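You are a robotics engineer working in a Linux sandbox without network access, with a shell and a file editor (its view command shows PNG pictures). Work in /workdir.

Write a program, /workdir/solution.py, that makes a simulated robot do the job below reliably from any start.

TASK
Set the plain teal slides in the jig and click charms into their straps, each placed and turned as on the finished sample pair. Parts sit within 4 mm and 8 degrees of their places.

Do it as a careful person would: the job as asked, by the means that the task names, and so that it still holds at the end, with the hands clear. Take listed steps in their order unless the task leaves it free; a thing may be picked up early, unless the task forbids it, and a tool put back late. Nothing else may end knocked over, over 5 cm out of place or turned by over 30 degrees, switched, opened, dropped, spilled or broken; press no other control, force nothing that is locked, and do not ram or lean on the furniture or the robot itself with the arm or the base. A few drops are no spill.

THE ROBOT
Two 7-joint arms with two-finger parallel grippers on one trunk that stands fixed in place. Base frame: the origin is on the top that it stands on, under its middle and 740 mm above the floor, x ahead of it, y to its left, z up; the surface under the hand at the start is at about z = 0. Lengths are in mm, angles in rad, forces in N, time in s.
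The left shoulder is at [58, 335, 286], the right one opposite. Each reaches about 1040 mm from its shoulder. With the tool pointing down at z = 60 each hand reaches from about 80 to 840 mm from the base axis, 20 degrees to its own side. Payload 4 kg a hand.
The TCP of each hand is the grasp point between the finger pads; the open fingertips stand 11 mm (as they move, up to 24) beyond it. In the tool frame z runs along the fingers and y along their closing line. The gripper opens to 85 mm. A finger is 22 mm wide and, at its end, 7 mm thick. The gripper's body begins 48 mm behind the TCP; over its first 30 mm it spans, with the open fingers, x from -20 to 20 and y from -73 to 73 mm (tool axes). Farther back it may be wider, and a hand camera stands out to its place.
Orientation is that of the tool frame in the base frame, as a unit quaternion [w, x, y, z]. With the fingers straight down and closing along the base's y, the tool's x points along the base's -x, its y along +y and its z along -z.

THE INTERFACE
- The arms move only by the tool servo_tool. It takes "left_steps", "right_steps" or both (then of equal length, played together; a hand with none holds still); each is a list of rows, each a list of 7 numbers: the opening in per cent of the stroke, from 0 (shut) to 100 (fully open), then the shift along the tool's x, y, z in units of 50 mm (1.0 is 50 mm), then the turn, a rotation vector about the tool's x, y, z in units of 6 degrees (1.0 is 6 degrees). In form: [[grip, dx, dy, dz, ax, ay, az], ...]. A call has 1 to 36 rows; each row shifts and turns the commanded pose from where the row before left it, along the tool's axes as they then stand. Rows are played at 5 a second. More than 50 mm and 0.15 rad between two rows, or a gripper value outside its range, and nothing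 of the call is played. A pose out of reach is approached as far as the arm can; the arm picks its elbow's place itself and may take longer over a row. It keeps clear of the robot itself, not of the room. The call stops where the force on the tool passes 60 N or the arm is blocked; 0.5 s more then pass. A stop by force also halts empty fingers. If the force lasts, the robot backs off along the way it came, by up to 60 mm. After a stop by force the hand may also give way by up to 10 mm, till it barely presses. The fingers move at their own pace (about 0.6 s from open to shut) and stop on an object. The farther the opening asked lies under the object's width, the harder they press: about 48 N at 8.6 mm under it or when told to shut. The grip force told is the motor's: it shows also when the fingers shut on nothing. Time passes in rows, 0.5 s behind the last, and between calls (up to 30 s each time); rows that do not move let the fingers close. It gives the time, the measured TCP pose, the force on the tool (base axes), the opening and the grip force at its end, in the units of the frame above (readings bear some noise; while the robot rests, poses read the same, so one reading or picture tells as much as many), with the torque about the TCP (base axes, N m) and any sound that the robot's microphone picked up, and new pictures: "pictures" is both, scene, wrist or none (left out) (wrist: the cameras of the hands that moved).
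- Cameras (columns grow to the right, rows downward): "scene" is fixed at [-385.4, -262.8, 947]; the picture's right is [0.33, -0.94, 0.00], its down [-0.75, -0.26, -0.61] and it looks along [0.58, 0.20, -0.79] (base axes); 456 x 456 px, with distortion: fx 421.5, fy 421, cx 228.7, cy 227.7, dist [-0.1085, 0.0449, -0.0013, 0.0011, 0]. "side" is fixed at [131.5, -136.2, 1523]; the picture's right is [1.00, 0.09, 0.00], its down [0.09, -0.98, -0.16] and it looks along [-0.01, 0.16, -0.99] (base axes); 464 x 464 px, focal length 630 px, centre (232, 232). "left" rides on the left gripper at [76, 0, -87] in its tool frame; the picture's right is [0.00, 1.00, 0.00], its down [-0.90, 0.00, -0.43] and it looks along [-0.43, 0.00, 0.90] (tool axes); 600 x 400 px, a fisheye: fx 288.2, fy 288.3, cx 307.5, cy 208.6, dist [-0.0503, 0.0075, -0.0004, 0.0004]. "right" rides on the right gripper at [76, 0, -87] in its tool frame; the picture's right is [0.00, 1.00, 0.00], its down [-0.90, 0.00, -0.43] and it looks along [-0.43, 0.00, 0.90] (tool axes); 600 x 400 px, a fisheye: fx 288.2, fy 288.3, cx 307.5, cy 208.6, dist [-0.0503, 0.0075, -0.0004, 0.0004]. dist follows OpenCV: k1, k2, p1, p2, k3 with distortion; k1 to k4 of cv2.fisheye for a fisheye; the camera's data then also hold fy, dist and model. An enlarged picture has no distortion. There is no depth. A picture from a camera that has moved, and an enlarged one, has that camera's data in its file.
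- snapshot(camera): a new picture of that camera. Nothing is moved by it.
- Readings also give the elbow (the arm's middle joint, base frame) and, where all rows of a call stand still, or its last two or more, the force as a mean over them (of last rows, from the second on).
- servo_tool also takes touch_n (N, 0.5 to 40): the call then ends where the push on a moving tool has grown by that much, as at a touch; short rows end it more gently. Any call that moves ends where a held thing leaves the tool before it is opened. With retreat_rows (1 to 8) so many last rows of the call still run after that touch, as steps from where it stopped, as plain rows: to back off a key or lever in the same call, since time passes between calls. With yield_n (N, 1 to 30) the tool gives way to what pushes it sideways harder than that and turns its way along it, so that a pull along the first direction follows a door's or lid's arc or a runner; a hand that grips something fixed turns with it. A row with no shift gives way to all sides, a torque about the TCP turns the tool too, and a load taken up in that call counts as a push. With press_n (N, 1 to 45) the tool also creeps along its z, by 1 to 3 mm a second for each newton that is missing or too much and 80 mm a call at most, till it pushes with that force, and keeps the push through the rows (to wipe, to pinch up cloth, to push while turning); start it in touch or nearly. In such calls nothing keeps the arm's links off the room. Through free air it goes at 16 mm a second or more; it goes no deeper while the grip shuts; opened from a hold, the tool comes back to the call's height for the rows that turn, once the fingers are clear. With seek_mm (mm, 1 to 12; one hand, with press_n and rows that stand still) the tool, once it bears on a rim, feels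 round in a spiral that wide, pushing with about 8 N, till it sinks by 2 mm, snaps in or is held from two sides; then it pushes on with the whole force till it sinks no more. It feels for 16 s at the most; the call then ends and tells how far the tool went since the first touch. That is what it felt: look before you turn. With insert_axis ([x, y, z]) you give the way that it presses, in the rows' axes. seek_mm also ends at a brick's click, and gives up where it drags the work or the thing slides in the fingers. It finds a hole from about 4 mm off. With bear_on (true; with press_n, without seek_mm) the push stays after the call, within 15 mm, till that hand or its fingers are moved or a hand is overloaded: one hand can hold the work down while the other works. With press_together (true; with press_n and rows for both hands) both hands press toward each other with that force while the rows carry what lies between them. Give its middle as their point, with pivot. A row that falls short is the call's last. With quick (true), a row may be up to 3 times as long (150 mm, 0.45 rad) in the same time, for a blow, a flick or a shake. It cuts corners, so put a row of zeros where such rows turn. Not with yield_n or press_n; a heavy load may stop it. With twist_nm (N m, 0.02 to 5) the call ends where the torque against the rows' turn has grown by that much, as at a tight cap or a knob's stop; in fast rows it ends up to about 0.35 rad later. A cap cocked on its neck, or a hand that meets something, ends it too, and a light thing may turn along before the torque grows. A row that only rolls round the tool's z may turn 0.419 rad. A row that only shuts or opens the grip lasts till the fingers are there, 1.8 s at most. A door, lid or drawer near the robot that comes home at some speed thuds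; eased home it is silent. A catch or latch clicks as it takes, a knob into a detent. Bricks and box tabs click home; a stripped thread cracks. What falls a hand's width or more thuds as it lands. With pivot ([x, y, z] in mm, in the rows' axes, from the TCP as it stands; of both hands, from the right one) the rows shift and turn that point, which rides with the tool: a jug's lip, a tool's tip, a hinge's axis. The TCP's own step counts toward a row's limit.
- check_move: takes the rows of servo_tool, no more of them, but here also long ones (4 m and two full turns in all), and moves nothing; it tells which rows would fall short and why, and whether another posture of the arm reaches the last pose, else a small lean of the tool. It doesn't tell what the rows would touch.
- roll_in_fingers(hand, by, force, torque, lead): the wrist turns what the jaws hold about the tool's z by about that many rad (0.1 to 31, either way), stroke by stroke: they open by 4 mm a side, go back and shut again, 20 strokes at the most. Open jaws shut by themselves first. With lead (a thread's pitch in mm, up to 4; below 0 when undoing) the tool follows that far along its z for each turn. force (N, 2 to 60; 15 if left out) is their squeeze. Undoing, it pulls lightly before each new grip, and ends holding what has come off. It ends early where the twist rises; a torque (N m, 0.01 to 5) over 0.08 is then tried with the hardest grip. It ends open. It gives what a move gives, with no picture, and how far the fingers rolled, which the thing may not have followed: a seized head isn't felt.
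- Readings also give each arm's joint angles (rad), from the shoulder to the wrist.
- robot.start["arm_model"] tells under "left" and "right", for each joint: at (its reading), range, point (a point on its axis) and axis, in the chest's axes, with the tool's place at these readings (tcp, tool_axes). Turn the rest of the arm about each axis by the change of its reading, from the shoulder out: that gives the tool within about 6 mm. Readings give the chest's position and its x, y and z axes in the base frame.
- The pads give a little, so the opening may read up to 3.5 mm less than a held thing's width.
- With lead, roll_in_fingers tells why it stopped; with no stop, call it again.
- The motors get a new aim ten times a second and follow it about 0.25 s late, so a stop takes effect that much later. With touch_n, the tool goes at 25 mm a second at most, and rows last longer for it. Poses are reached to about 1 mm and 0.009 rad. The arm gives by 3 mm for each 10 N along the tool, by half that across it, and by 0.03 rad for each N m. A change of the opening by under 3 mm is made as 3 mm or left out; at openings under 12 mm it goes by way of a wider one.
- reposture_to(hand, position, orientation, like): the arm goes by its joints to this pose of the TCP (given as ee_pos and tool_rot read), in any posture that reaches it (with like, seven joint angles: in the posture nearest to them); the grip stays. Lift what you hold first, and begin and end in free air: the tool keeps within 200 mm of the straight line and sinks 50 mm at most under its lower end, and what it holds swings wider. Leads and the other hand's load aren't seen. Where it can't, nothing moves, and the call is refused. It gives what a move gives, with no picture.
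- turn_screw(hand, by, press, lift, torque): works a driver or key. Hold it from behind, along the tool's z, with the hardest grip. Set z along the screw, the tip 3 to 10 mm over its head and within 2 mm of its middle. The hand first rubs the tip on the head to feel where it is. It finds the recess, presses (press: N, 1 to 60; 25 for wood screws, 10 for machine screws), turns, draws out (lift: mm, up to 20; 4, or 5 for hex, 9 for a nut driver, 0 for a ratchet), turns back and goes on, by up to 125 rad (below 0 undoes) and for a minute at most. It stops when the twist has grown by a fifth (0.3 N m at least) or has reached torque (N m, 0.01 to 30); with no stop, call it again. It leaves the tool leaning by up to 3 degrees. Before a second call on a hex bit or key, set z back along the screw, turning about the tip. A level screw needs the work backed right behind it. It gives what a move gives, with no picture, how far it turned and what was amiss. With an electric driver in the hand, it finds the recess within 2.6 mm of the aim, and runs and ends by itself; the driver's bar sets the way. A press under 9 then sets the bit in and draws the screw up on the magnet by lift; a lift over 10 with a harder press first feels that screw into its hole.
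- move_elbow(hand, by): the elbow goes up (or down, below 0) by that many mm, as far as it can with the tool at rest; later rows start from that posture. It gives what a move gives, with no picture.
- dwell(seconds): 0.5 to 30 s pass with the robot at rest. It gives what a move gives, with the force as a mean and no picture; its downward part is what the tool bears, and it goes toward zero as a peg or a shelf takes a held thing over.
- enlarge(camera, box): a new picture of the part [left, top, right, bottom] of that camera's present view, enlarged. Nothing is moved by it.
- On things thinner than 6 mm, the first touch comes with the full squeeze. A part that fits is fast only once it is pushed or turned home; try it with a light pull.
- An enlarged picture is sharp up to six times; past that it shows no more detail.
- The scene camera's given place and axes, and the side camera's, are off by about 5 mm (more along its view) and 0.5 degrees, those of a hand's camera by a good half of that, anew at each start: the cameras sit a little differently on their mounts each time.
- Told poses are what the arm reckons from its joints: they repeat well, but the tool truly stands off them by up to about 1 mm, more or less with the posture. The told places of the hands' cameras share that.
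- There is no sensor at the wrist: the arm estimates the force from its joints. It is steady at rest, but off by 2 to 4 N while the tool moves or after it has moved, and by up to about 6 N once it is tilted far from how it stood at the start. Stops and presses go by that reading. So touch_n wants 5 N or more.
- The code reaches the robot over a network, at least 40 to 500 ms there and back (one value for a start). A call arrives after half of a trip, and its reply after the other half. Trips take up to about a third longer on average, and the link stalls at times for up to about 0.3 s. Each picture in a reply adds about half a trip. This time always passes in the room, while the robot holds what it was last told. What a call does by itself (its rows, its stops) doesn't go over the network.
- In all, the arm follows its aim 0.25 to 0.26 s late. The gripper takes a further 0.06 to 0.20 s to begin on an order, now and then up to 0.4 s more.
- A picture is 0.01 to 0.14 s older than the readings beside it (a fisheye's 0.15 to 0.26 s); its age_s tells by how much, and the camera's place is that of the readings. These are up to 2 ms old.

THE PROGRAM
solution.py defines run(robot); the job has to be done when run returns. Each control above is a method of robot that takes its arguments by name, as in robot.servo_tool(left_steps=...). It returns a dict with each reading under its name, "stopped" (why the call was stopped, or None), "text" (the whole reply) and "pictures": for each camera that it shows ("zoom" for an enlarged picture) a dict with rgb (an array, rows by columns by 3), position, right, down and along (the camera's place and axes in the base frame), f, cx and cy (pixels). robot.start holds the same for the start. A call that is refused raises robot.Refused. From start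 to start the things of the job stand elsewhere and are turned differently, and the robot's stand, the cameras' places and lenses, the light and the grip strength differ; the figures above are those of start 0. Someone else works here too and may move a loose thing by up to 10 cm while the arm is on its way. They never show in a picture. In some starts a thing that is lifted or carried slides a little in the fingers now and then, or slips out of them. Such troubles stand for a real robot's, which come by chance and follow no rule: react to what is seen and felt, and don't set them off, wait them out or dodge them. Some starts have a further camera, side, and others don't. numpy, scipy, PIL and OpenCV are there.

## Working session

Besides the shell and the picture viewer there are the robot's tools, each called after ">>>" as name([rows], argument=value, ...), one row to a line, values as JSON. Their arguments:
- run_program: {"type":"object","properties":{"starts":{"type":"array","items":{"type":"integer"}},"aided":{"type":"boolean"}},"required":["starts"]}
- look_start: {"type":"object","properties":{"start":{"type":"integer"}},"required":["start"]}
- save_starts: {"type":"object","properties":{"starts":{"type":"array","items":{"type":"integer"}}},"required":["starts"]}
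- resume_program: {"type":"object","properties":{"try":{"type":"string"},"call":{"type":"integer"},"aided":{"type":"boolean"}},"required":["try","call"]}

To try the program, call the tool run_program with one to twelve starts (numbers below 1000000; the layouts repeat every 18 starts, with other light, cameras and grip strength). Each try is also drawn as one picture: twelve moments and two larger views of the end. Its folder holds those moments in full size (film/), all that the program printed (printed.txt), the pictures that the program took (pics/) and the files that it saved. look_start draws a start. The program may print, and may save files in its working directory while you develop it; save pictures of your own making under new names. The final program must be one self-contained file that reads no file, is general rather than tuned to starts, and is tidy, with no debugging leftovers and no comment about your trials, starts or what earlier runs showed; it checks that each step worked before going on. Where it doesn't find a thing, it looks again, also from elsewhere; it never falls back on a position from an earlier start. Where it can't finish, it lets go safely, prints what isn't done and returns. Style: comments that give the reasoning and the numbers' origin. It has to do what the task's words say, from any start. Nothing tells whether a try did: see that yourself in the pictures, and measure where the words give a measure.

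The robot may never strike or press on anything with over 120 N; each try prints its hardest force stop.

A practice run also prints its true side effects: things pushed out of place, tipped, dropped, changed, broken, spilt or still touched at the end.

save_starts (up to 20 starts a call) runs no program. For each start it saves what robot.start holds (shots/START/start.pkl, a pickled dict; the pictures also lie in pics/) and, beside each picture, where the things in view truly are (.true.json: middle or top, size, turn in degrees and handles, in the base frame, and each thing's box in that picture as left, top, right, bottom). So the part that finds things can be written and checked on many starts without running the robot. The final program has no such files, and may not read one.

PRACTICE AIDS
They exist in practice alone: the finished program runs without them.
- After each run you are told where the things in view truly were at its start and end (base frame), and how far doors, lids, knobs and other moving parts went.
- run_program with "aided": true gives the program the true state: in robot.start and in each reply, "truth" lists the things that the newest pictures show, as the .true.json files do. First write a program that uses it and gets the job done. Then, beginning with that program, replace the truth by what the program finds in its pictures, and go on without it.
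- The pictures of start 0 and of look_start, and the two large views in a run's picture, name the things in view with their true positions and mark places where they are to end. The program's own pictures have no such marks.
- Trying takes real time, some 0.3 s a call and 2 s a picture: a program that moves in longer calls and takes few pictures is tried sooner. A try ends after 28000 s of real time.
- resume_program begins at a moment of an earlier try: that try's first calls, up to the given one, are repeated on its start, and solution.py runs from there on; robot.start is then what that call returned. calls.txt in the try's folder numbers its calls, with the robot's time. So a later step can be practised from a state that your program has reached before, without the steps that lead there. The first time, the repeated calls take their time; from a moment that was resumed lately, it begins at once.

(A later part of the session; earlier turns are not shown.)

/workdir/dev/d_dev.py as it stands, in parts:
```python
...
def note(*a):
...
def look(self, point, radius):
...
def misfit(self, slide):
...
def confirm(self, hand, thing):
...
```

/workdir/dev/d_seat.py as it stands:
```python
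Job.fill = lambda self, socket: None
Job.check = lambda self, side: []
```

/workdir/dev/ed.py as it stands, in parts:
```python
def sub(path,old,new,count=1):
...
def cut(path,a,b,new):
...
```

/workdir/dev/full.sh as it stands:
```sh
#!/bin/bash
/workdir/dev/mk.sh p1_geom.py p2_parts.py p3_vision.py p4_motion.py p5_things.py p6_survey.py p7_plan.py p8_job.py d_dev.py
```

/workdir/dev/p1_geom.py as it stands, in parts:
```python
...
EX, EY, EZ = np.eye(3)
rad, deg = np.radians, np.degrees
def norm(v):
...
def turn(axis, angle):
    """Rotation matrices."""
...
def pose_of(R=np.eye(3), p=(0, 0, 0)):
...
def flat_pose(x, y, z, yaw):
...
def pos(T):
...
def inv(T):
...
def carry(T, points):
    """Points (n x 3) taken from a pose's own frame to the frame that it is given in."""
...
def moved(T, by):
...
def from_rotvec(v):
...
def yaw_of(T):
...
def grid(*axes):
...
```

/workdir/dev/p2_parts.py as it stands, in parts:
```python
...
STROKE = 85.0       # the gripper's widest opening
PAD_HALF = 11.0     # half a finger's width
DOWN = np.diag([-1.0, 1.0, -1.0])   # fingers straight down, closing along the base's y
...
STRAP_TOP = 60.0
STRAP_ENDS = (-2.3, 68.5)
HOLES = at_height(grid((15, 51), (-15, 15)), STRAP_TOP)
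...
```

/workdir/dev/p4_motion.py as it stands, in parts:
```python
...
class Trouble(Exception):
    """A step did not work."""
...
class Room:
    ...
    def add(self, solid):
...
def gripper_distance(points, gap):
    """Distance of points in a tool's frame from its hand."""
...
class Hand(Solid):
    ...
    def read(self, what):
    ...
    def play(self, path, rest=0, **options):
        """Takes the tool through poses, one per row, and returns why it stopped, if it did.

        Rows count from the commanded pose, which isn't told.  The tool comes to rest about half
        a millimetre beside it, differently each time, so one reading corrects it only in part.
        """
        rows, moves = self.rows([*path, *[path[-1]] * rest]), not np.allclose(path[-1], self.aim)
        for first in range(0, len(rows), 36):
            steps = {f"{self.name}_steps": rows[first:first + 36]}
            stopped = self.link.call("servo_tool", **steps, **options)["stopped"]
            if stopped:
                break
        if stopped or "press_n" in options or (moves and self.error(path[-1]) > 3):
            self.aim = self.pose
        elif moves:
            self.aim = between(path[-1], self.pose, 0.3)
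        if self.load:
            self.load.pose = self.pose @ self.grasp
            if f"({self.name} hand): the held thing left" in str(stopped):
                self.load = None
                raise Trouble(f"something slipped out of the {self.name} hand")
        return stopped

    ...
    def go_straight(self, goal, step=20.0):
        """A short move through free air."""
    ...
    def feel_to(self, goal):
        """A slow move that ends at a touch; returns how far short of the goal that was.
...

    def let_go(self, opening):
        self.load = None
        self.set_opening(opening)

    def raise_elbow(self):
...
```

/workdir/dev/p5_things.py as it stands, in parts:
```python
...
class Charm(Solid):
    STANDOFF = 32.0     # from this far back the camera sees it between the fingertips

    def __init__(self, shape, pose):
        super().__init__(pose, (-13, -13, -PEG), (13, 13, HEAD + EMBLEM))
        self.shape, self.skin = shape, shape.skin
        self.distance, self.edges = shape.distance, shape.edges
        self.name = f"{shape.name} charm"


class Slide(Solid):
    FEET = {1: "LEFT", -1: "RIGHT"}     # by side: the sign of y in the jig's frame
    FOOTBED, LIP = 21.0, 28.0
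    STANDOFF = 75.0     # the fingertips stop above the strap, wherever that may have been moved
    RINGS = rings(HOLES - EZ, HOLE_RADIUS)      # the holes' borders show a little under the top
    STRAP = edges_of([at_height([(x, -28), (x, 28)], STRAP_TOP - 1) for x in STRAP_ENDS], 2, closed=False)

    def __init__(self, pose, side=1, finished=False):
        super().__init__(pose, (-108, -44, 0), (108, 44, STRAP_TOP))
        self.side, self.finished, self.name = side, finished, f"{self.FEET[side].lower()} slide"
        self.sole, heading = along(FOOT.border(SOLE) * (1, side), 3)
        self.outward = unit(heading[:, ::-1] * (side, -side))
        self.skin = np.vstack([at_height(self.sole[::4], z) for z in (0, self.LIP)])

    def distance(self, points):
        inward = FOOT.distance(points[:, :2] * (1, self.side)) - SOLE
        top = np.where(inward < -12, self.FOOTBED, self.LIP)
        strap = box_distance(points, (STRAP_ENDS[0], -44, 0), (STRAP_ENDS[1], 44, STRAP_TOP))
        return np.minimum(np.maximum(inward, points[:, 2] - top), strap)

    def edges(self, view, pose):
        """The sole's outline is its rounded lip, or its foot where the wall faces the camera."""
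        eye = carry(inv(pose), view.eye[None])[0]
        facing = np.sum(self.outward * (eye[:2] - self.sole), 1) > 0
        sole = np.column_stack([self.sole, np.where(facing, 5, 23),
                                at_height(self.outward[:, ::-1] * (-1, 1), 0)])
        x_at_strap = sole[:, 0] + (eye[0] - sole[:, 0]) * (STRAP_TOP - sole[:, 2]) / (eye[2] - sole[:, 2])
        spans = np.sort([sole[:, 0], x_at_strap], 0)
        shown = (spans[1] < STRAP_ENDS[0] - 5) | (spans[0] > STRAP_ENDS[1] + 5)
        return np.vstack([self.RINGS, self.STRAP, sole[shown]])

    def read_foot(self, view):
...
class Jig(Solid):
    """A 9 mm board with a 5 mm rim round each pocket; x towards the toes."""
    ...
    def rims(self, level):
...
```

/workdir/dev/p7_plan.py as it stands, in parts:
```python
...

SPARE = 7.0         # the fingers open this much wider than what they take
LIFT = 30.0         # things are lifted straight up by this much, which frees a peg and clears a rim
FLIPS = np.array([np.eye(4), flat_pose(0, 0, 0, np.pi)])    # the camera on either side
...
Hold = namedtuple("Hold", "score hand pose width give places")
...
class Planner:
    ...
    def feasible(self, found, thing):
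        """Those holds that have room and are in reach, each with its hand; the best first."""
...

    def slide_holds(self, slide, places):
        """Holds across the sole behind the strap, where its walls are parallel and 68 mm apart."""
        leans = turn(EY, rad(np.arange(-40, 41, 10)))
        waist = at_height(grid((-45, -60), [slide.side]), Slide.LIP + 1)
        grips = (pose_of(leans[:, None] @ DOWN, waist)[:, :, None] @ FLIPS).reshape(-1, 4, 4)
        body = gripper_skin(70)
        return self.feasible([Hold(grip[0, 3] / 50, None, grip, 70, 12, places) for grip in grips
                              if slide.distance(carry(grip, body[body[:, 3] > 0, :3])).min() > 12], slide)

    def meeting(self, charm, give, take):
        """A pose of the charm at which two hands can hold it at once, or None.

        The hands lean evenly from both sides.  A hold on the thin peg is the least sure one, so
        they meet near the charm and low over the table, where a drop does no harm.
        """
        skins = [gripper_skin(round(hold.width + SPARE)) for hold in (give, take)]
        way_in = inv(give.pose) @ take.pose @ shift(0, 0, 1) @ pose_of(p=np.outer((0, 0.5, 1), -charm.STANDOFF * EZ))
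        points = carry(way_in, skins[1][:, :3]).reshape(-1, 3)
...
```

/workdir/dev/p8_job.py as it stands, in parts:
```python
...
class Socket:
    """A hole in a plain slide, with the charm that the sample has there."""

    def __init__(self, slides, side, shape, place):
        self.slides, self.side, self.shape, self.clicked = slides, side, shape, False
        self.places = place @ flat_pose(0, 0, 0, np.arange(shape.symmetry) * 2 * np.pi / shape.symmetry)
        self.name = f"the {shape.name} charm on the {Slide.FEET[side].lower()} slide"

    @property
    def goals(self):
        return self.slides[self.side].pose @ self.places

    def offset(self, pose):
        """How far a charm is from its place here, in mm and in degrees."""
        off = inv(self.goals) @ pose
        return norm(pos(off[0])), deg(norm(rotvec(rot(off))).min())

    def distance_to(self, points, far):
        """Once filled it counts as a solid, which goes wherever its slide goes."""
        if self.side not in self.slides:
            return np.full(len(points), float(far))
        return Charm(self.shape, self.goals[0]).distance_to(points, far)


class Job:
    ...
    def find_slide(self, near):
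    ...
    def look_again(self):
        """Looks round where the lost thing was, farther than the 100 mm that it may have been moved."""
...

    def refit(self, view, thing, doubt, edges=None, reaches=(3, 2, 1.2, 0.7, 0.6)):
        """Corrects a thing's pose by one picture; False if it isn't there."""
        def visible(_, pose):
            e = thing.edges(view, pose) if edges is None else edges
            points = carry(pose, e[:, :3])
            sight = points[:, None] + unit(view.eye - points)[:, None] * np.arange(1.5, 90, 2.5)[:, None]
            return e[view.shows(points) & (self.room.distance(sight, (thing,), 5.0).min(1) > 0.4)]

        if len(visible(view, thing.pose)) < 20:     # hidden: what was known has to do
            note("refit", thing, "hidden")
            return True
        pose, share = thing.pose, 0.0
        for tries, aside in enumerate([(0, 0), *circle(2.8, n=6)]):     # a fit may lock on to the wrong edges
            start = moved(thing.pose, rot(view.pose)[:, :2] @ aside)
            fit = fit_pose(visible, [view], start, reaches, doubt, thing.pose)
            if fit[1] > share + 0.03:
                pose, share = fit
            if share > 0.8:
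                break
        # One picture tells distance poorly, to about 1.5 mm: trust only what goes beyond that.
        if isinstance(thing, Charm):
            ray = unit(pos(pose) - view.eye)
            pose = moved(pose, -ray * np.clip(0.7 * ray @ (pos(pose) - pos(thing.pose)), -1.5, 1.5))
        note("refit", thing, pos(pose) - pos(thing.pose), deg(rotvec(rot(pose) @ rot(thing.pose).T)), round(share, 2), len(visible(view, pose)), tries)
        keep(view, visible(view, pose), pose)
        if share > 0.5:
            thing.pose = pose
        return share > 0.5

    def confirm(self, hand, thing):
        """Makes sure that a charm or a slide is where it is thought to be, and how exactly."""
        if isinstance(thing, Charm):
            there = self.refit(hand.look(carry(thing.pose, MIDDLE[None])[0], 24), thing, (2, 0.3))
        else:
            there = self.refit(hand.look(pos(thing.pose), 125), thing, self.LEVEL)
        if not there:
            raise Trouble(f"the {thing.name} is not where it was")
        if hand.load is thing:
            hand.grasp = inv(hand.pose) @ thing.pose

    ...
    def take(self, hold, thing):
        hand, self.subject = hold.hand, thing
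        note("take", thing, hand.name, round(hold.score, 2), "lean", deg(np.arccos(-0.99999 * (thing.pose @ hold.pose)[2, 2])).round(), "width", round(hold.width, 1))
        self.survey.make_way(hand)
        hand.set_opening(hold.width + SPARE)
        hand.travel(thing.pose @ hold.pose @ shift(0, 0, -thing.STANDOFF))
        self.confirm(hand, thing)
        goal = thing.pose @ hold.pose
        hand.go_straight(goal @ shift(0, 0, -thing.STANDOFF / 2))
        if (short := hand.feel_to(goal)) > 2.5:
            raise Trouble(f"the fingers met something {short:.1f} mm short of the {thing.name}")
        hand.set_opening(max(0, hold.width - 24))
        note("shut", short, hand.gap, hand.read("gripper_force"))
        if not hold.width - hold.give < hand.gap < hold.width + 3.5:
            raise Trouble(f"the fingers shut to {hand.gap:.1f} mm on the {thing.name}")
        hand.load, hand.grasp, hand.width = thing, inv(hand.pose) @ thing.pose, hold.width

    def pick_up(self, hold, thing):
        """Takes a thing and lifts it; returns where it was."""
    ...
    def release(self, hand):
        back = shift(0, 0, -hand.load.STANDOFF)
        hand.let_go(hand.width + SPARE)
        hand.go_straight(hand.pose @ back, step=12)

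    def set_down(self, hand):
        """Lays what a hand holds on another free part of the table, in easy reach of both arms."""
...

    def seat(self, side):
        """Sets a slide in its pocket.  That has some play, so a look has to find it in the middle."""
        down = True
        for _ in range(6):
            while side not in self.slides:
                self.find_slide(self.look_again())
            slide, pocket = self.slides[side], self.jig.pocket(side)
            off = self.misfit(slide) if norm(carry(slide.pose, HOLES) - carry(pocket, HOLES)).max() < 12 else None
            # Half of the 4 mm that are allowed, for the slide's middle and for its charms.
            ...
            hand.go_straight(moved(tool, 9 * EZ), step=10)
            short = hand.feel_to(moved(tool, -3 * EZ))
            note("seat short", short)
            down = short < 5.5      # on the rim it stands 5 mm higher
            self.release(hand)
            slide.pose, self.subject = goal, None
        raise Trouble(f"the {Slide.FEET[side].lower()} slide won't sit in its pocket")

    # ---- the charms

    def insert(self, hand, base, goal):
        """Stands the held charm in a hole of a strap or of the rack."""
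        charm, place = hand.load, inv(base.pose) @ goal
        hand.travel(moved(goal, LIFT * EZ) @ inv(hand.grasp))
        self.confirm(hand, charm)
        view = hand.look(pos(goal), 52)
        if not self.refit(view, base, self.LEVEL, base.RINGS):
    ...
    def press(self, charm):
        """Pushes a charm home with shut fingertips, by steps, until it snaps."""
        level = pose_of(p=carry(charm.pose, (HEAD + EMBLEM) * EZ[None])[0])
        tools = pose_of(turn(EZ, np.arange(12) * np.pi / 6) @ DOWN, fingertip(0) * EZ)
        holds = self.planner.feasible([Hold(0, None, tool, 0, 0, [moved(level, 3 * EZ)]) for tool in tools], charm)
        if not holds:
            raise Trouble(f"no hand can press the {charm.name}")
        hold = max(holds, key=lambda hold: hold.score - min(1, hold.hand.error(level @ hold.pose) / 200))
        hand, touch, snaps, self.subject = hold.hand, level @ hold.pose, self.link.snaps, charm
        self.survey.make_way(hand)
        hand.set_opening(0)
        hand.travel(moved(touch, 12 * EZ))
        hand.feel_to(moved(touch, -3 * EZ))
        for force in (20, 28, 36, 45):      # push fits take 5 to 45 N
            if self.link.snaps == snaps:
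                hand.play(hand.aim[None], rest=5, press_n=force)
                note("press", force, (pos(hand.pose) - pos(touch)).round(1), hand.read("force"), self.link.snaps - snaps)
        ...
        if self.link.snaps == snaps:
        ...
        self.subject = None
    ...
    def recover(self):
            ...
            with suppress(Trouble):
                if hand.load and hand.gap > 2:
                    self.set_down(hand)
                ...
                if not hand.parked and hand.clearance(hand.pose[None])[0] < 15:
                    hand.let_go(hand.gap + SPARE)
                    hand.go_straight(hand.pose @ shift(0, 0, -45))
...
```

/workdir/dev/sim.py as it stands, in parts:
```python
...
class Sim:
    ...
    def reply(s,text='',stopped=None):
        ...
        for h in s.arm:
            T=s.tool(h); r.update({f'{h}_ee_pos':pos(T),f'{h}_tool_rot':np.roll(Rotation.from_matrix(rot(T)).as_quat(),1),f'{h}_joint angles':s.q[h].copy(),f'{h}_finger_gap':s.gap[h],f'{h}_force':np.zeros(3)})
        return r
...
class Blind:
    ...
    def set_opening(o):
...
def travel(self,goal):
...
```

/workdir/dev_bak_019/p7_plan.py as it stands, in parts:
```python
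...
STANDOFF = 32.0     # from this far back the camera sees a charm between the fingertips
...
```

View /tmp/a.png

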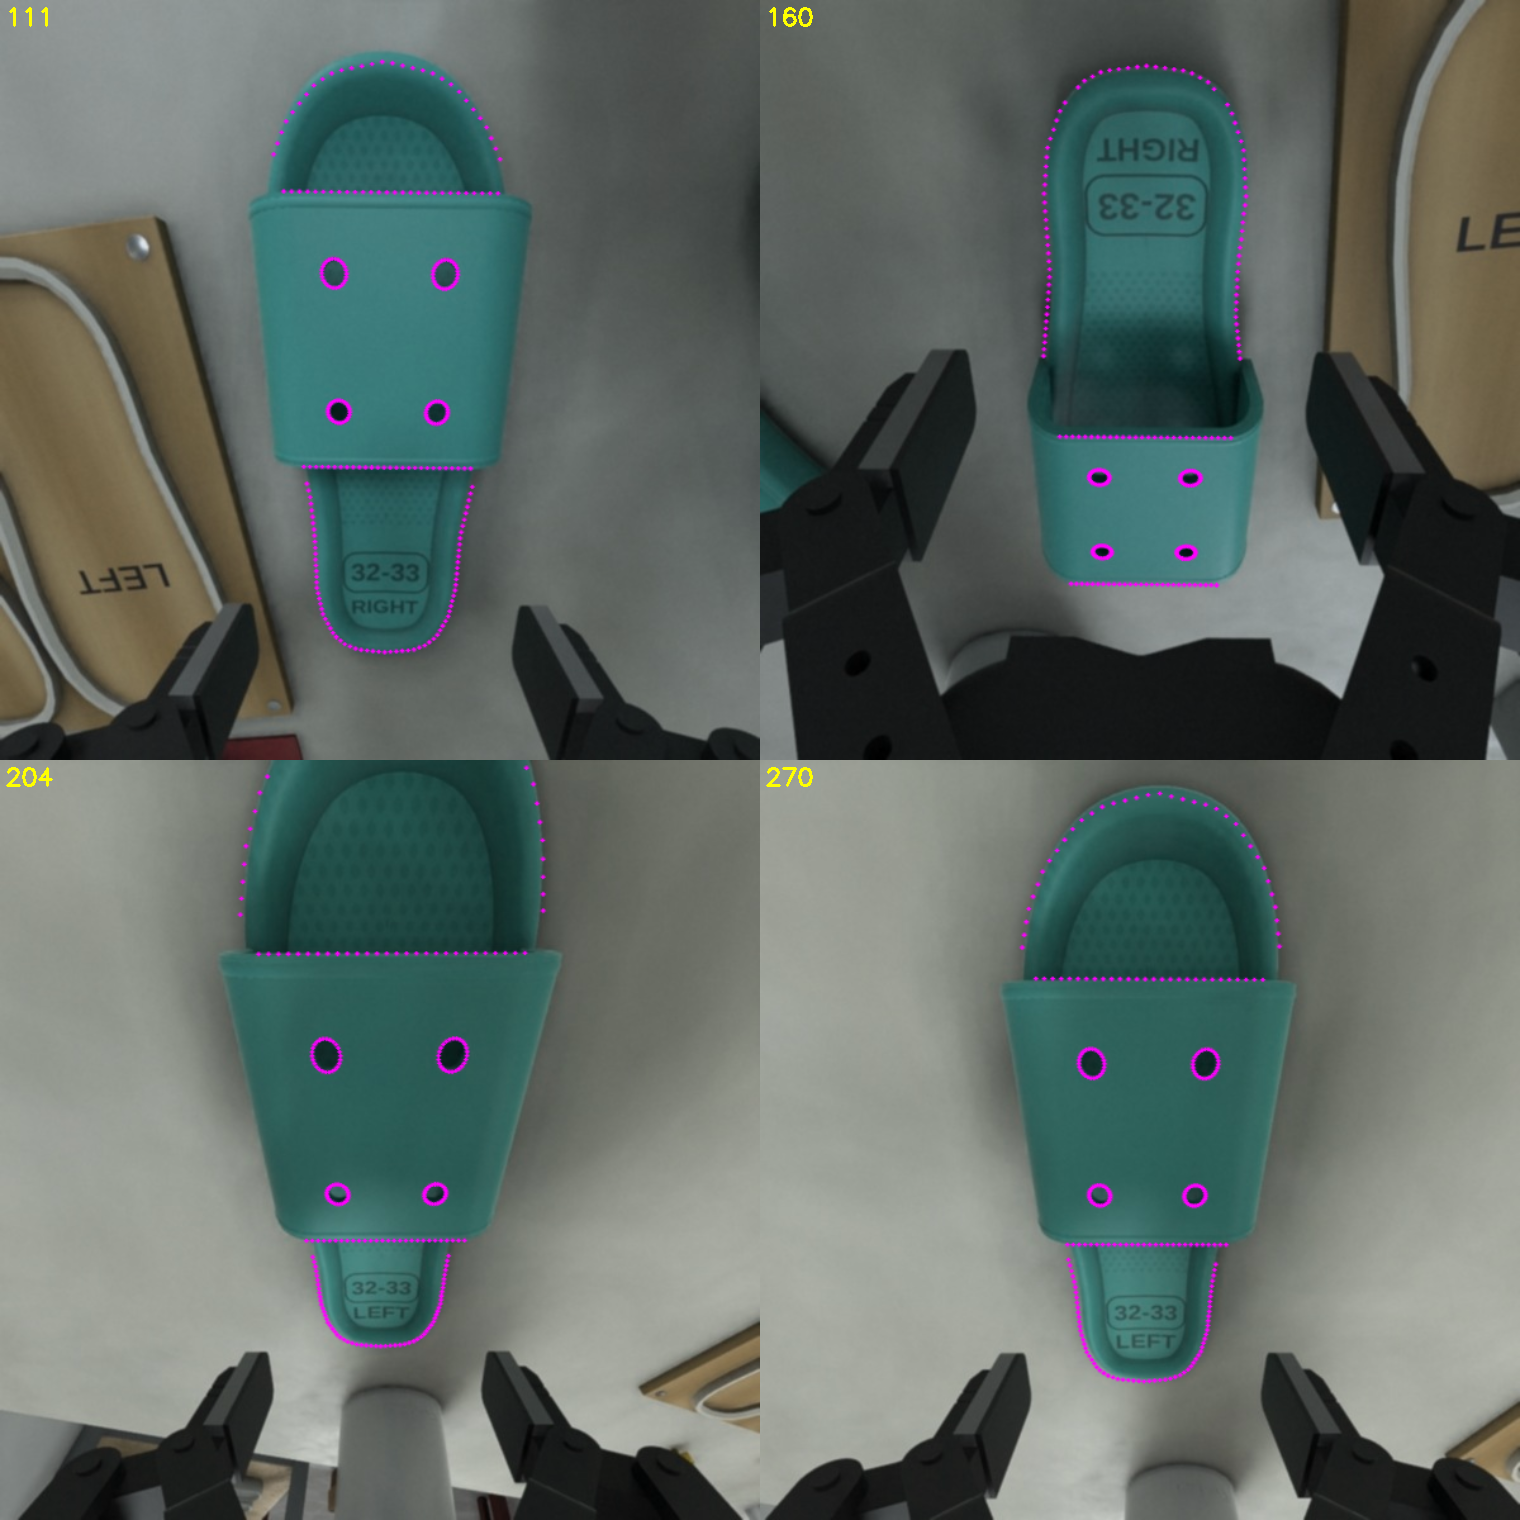

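```bash
cd /workdir && cat > /tmp/e4.py <<'E'
exec(open('/workdir/dev/ed.py').read())
sub('p5_things.py','''    STANDOFF = 32.0     # from this far back the camera sees it between the fingertips
''','''    STANDOFF = 32.0     # from this far back the camera sees it between the fingertips
    SQUEEZE = 0.0       # the opening that is asked for to hold it
''')
sub('p5_things.py','''    STANDOFF = 75.0     # the fingertips stop above the strap, wherever that may have been moved
''','''    STANDOFF = 60.0     # the fingertips stop above the strap, wherever that may have been moved
    SQUEEZE = 46.0      # the foam gives, and then presses back with 7 to 12 N
''')
sub('p5_things.py','''        self.sole, heading =''','''        self.squash = 1.0       # a grip on the strap shortens it by this factor
        self.sole, heading =''')
sub('p5_things.py','''        return np.vstack([self.RINGS, self.STRAP, sole[shown]])
''','''        e = np.vstack([self.RINGS, self.STRAP, sole[shown]])
        e[:, 0] += (1 - self.squash) * (np.mean(STRAP_ENDS) - e[:, 0])
        return e
''')
cut('p7_plan.py','''    def slide_holds(self''','''    def meeting(self''','''    def slide_holds(self, slide, places, bare):
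        """A bare slide is taken by the strap's two edges, near its middle and clear of the rims.

        That would squeeze the charms, so with these it is taken across the sole behind the strap.
        """
        if bare:
            leans = from_rotvec(rad(grid(np.arange(-35, 36, 7), (0, -8, 8), [0]))) @ turn(EZ, np.pi / 2)
            point, width = (np.mean(STRAP_ENDS), 0, STRAP_TOP - 2), STROKE - SPARE
        else:
            leans = from_rotvec(rad(grid((0, -8, 8), np.arange(-40, 11, 10), [0])))
            point, width = (-45, slide.side, Slide.LIP + 1), 70
        grips = (pose_of(leans @ DOWN, point)[:, None] @ FLIPS).reshape(-1, 4, 4)
        return self.feasible([Hold(0, None, grip, width, width - 40, places) for grip in grips], slide)

''')
sub('p4_motion.py','''    def distance(self, points):
        return gripper_distance(points, self.gap)
''','''    @property
    def holding(self):
        """The motor's force also shows when the fingers have shut on nothing."""
        return self.gap > 2 and self.read("gripper_force") > 3

    def distance(self, points):
        return gripper_distance(points, self.gap)
''')
sub('p4_motion.py','''the held thing left" in str(stopped):''','''the held thing left" in str(stopped) and not self.holding:''')
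sub('p4_motion.py','''    def let_go(self, opening):
        self.load = None
        self.set_opening(opening)
''','''    def let_go(self):
        self.load = None
        self.set_opening(max(self.width, self.gap) + SPARE)
''')
sub('p7_plan.py','''SPARE = 7.0         # the fingers open this much wider than what they take
''','')
sub('p2_parts.py','''PAD_HALF = ''','''SPARE = 7.0         # the fingers open this much wider than what they take
PAD_HALF = ''')
sub('p8_job.py','''        hand.set_opening(max(0, hold.width - 24))
        note("shut", short, hand.gap, hand.read("gripper_force"))
        if not hold.width - hold.give < hand.gap < hold.width + 3.5:
            raise Trouble(f"the fingers shut to {hand.gap:.1f} mm on the {thing.name}")
        hand.load, hand.grasp, hand.width = thing, inv(hand.pose) @ thing.pose, hold.width
''','''        hand.set_opening(thing.SQUEEZE)
        note("shut", short, hand.gap, hand.read("gripper_force"))
        if not (hand.holding and hold.width - hold.give < hand.gap < hold.width + 3.5):
            raise Trouble(f"the fingers shut to {hand.gap:.1f} mm on the {thing.name}")
        hand.load, hand.grasp = thing, inv(hand.pose) @ thing.pose
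''')
sub('p8_job.py','''        hand, self.subject = hold.hand, thing
''','''        hand, self.subject = hold.hand, thing
        hand.width = hold.width
''')
sub('p8_job.py','hand.let_go(hand.width + SPARE)','hand.let_go()')
sub('p8_job.py','hand.let_go(hand.gap + SPARE)','hand.let_go()')
sub('p8_job.py','if hand.load and hand.gap > 2:','if hand.load and hand.holding:')
sub('p8_job.py','''        hand.set_opening(0)
        hand.travel(moved(touch''','''        hand.width = 0.0
        hand.set_opening(0)
        hand.travel(moved(touch''')
sub('p8_job.py','''    def refit(self, view, thing, doubt, edges=None, reaches=(3, 2, 1.2, 0.7, 0.6)):
        """Corrects a thing's pose by one picture; False if it isn't there."""
''','''    def refit(self, view, thing, doubt, edges=None):
        """Corrects a thing's pose by one picture; False if it isn't there."""
        # Charms and holes have crisp edges; the rounded ones of the larger things are less sure.
        reaches = (3, 2, 1.2, 0.7, 0.6) if isinstance(thing, Charm) or edges is not None else (6, 4, 2.5, 1.5, 1.5)

''')
sub('p8_job.py','''            there = self.refit(hand.look(pos(thing.pose), 125), thing, self.LEVEL)
''','''            there = self.refit(hand.look(carry(thing.pose, HOLES).mean(0), 70), thing, (4, 0.05))
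''')
cut('p8_job.py','''    def seat(self, side):''','''    # ---- the charms''','''    def move_slide(self, slide, pocket, off):
        """Takes a slide to its pocket, or shifts it there by its misfit; True if it went down into it."""
        bare = not any(socket.clicked for socket in self.sockets if socket.side == slide.side)
        holds = (self.planner.slide_holds(slide, (slide.pose, pocket), bare)
                 or self.planner.slide_holds(slide, (slide.pose,), bare))
        if not holds:
            raise Trouble(f"no hand reaches the {slide.name}")
        hand, start = holds[0].hand, self.pick_up(holds[0], slide)
        if len(holds[0].places) == 1:       # the other hand has to finish this
            self.set_down(hand)
            return False
        goal = pocket if off is None else flat_pose(*pos(start)[:2], Jig.TOP, yaw_of(start)) @ inv(off)
        hand.travel(moved(goal, LIFT * EZ) @ inv(hand.grasp))
        slide.squash = hand.gap / np.ptp(STRAP_ENDS) if bare else 1.0
        self.confirm(hand, slide)
        slide.squash = 1.0
        tool = goal @ inv(hand.grasp)
        hand.go_straight(moved(tool, 9 * EZ), step=10)
        short = hand.feel_to(moved(tool, -3 * EZ))
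        note("seat short", short)
        self.release(hand)
        slide.pose, self.subject = goal, None
        return short < 5.5      # on the rim it stands 5 mm higher

    def seat(self, side):
        """Sets a slide in its pocket.  That has some play, so a look has to find it in the middle."""
        down, marks = True, np.vstack([HOLES, np.zeros(3)])
        for allowed in (2, 2, 2.3, 2.6, 3, 3):      # mm of the 4 that the job allows
            while side not in self.slides:
                self.find_slide(self.look_again())
            slide, pocket, off = self.slides[side], self.jig.pocket(side), None
            if norm(carry(slide.pose, marks) - carry(pocket, marks)).max() < 12:
                off = self.misfit(slide)
                if down and norm(carry(off, marks) - marks).max() < allowed:
                    self.seated.add(side)
                    if slide not in self.survey.bases:
                        self.survey.bases.append(slide)
                    return
            down = self.move_slide(slide, pocket, off)
        raise Trouble(f"the {Slide.FEET[side].lower()} slide won't sit in its pocket")

''')
sub('sim.py',"f'{h}_force':np.zeros(3)","f'{h}_force':np.zeros(3),f'{h}_gripper_force':48*(s.width[h]>0)")
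sub('sim.py','else 67','else 48')
E
python /tmp/e4.py; sed -i 's/^LIMIT = .*/LIMIT = 420/' dev/d_dev.py; dev/mk.sh p1_geom.py p2_parts.py p3_vision.py p4_motion.py p5_things.py p6_survey.py p7_plan.py p8_job.py d_dev.py d_seat.py; dev/sims.sh a 0 0 7 9
```

```text
 122   229 plan: relocate
NOWAY left q [1.67 0.81 0.03 1.78 0.87 1.04 0.63] to [ 0.    0.25  0.    0.6  -0.    1.8   0.5 ] [235. -90.  89.] [546. 329. 628.] clear [11.13 16.  ] [16. 16.]
NOWAY left q [1.67 0.81 0.03 1.78 0.87 1.04 0.63] to [ 0.84  0.4   0.    1.8  -0.    0.95  0.63] [235. -90.  89.] [338.  21. 179.] clear [11.13  5.44] [16.   -4.63]
NOWAY left q [1.67 0.81 0.03 1.78 0.87 1.04 0.63] to [ 0.84  0.4   0.    1.8  -0.    0.95  0.56] [235. -90.  89.] [338.  21. 179.] clear [11.13  1.51] [16.   -4.63]
NOWAY left q [1.67 0.81 0.03 1.78 0.87 1.04 0.63] to [ 0.84  0.4   0.    1.8  -0.    0.95  0.5 ] [235. -90.  89.] [338.  21. 179.] clear [11.13 -2.12] [16.   -4.63]
NOWAY left q [1.67 0.81 0.03 1.78 0.87 1.04 0.63] to [ 0.    0.25  0.    0.6  -0.    1.8   0.  ] [235. -90.  89.] [546. 329. 628.] clear [11.13 16.  ] [16. 16.]
NOWAY left q [1.67 0.81 0.03 1.78 0.87 1.04 0.63] to [ 0.84  0.4   0.    1.8  -0.    0.95  0.63] [235. -90.  89.] [338.  21. 179.] clear [11.13  5.45] [16.   -4.63]
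NOWAY left q [1.67 0.81 0.03 1.78 0.87 1.04 0.63] to [ 0.84  0.4   0.    1.8  -0.    0.95  0.31] [235. -90.  89.] [338.  21. 179.] clear [11.13 -8.49] [16.   -4.63]
NOWAY left q [1.67 0.81 0.03 1.78 0.87 1.04 0.63] to [ 0.84  0.4   0.    1.8  -0.    0.95  0.  ] [235. -90.  89.] [338.  21. 179.] clear [ 11.13 -12.53] [16.   -4.64]
NOWAY left q [1.67 0.81 0.03 1.78 0.87 1.04 0.63] to [ 0.    0.25  0.    0.6  -0.    1.8   1.  ] [235. -90.  89.] [546. 329. 628.] clear [11.13 16.  ] [16. 16.]
NOWAY left q [1.67 0.81 0.03 1.78 0.87 1.04 0.63] to [ 0.84  0.4   0.    1.8  -0.    0.95  0.63] [235. -90.  89.] [338.  21. 179.] clear [11.13  5.44] [16.   -4.63]
NOWAY left q [1.67 0.81 0.03 1.78 0.87 1.04 0.63] to [ 0.84  0.4   0.    1.8  -0.    0.95  0.81] [235. -90.  89.] [338.  21. 179.] clear [11.13  1.9 ] [16.   -4.63]
NOWAY left q [1.61 0.63 0.   1.73 0.77 1.2  0.81] to [ 0.84  0.4   0.    1.8  -0.    0.95  1.  ] [243. -80. 180.] [338.  21. 179.] clear [16.   -4.02] [16.   -4.63]
NOWAY left q [1.61 0.63 0.   1.73 0.77 1.2  0.81] to [ 0.    0.25  0.    0.6  -0.    1.8  -0.5 ] [243. -80. 180.] [546. 329. 628.] clear [16. 16.] [16. 16.]
    try: run(SIM)
    if SIM.fails>int(os.environ.get('MAXFAIL',12)): raise RuntimeError('too many')
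RuntimeError: too many
#### layout 7 seed 0: clock 305 calls 163 cpu 63 {'check': 16, 'servo': 265, 'look': 18, 'elbow': 6}
 108   210 plan: relocate
 150   290 plan: relocate
 308   578 plan: relocate
NOWAY left q [ 1.3   0.88 -0.06  1.22  0.12  0.94  0.76] to [1.62 0.91 0.   1.61 1.01 0.98 0.78] [ 227. -276.   90.] [ 255. -185.   70.] clear [16. 16.] [16. 16.]
#### layout 9 seed 0: clock 712 calls 383 cpu 115 {'check': 30, 'servo': 626, 'elbow': 20, 'look': 36}
```

```bash
cd /workdir && ls && ls dev && wc -l dev/p*.py dev/d_*.py && cat dev/full.sh
```

```text
cam.py
data
dev
dev_bak1
dev_bak_018
dev_bak_019
mont.py
pics
runs
shots
solution.py
start0
calls.py
cues.py
d_dev.py
d_log.py
d_seat.py
d_truth.py
dbg.py
ed.py
fake.py
full.sh
h.py
he_left.pkl
he_right.pkl
mk.sh
p1_geom.py
p2_parts.py
p3_vision.py
p4_motion.py
p5_things.py
p6_survey.py
p7_plan.py
p8_job.py
rv.py
sim.py
sims.sh
tab.py
v.py
w.py
wide.py
x1.py
x10.py
x11.py
x12.py
x2.py
x3.py
x4.py
x5.py
x6.py
x7.py
x8.py
x9.py
x_base.py
x_kin.py
   127 dev/p1_geom.py
   199 dev/p2_parts.py
   197 dev/p3_vision.py
   537 dev/p4_motion.py
   129 dev/p5_things.py
   289 dev/p6_survey.py
   201 dev/p7_plan.py
   450 dev/p8_job.py
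    56 dev/d_dev.py
    15 dev/d_log.py
     2 dev/d_seat.py
    80 dev/d_truth.py
  2282 total
#!/bin/bash
/workdir/dev/mk.sh p1_geom.py p2_parts.py p3_vision.py p4_motion.py p5_things.py p6_survey.py p7_plan.py p8_job.py d_dev.py
```

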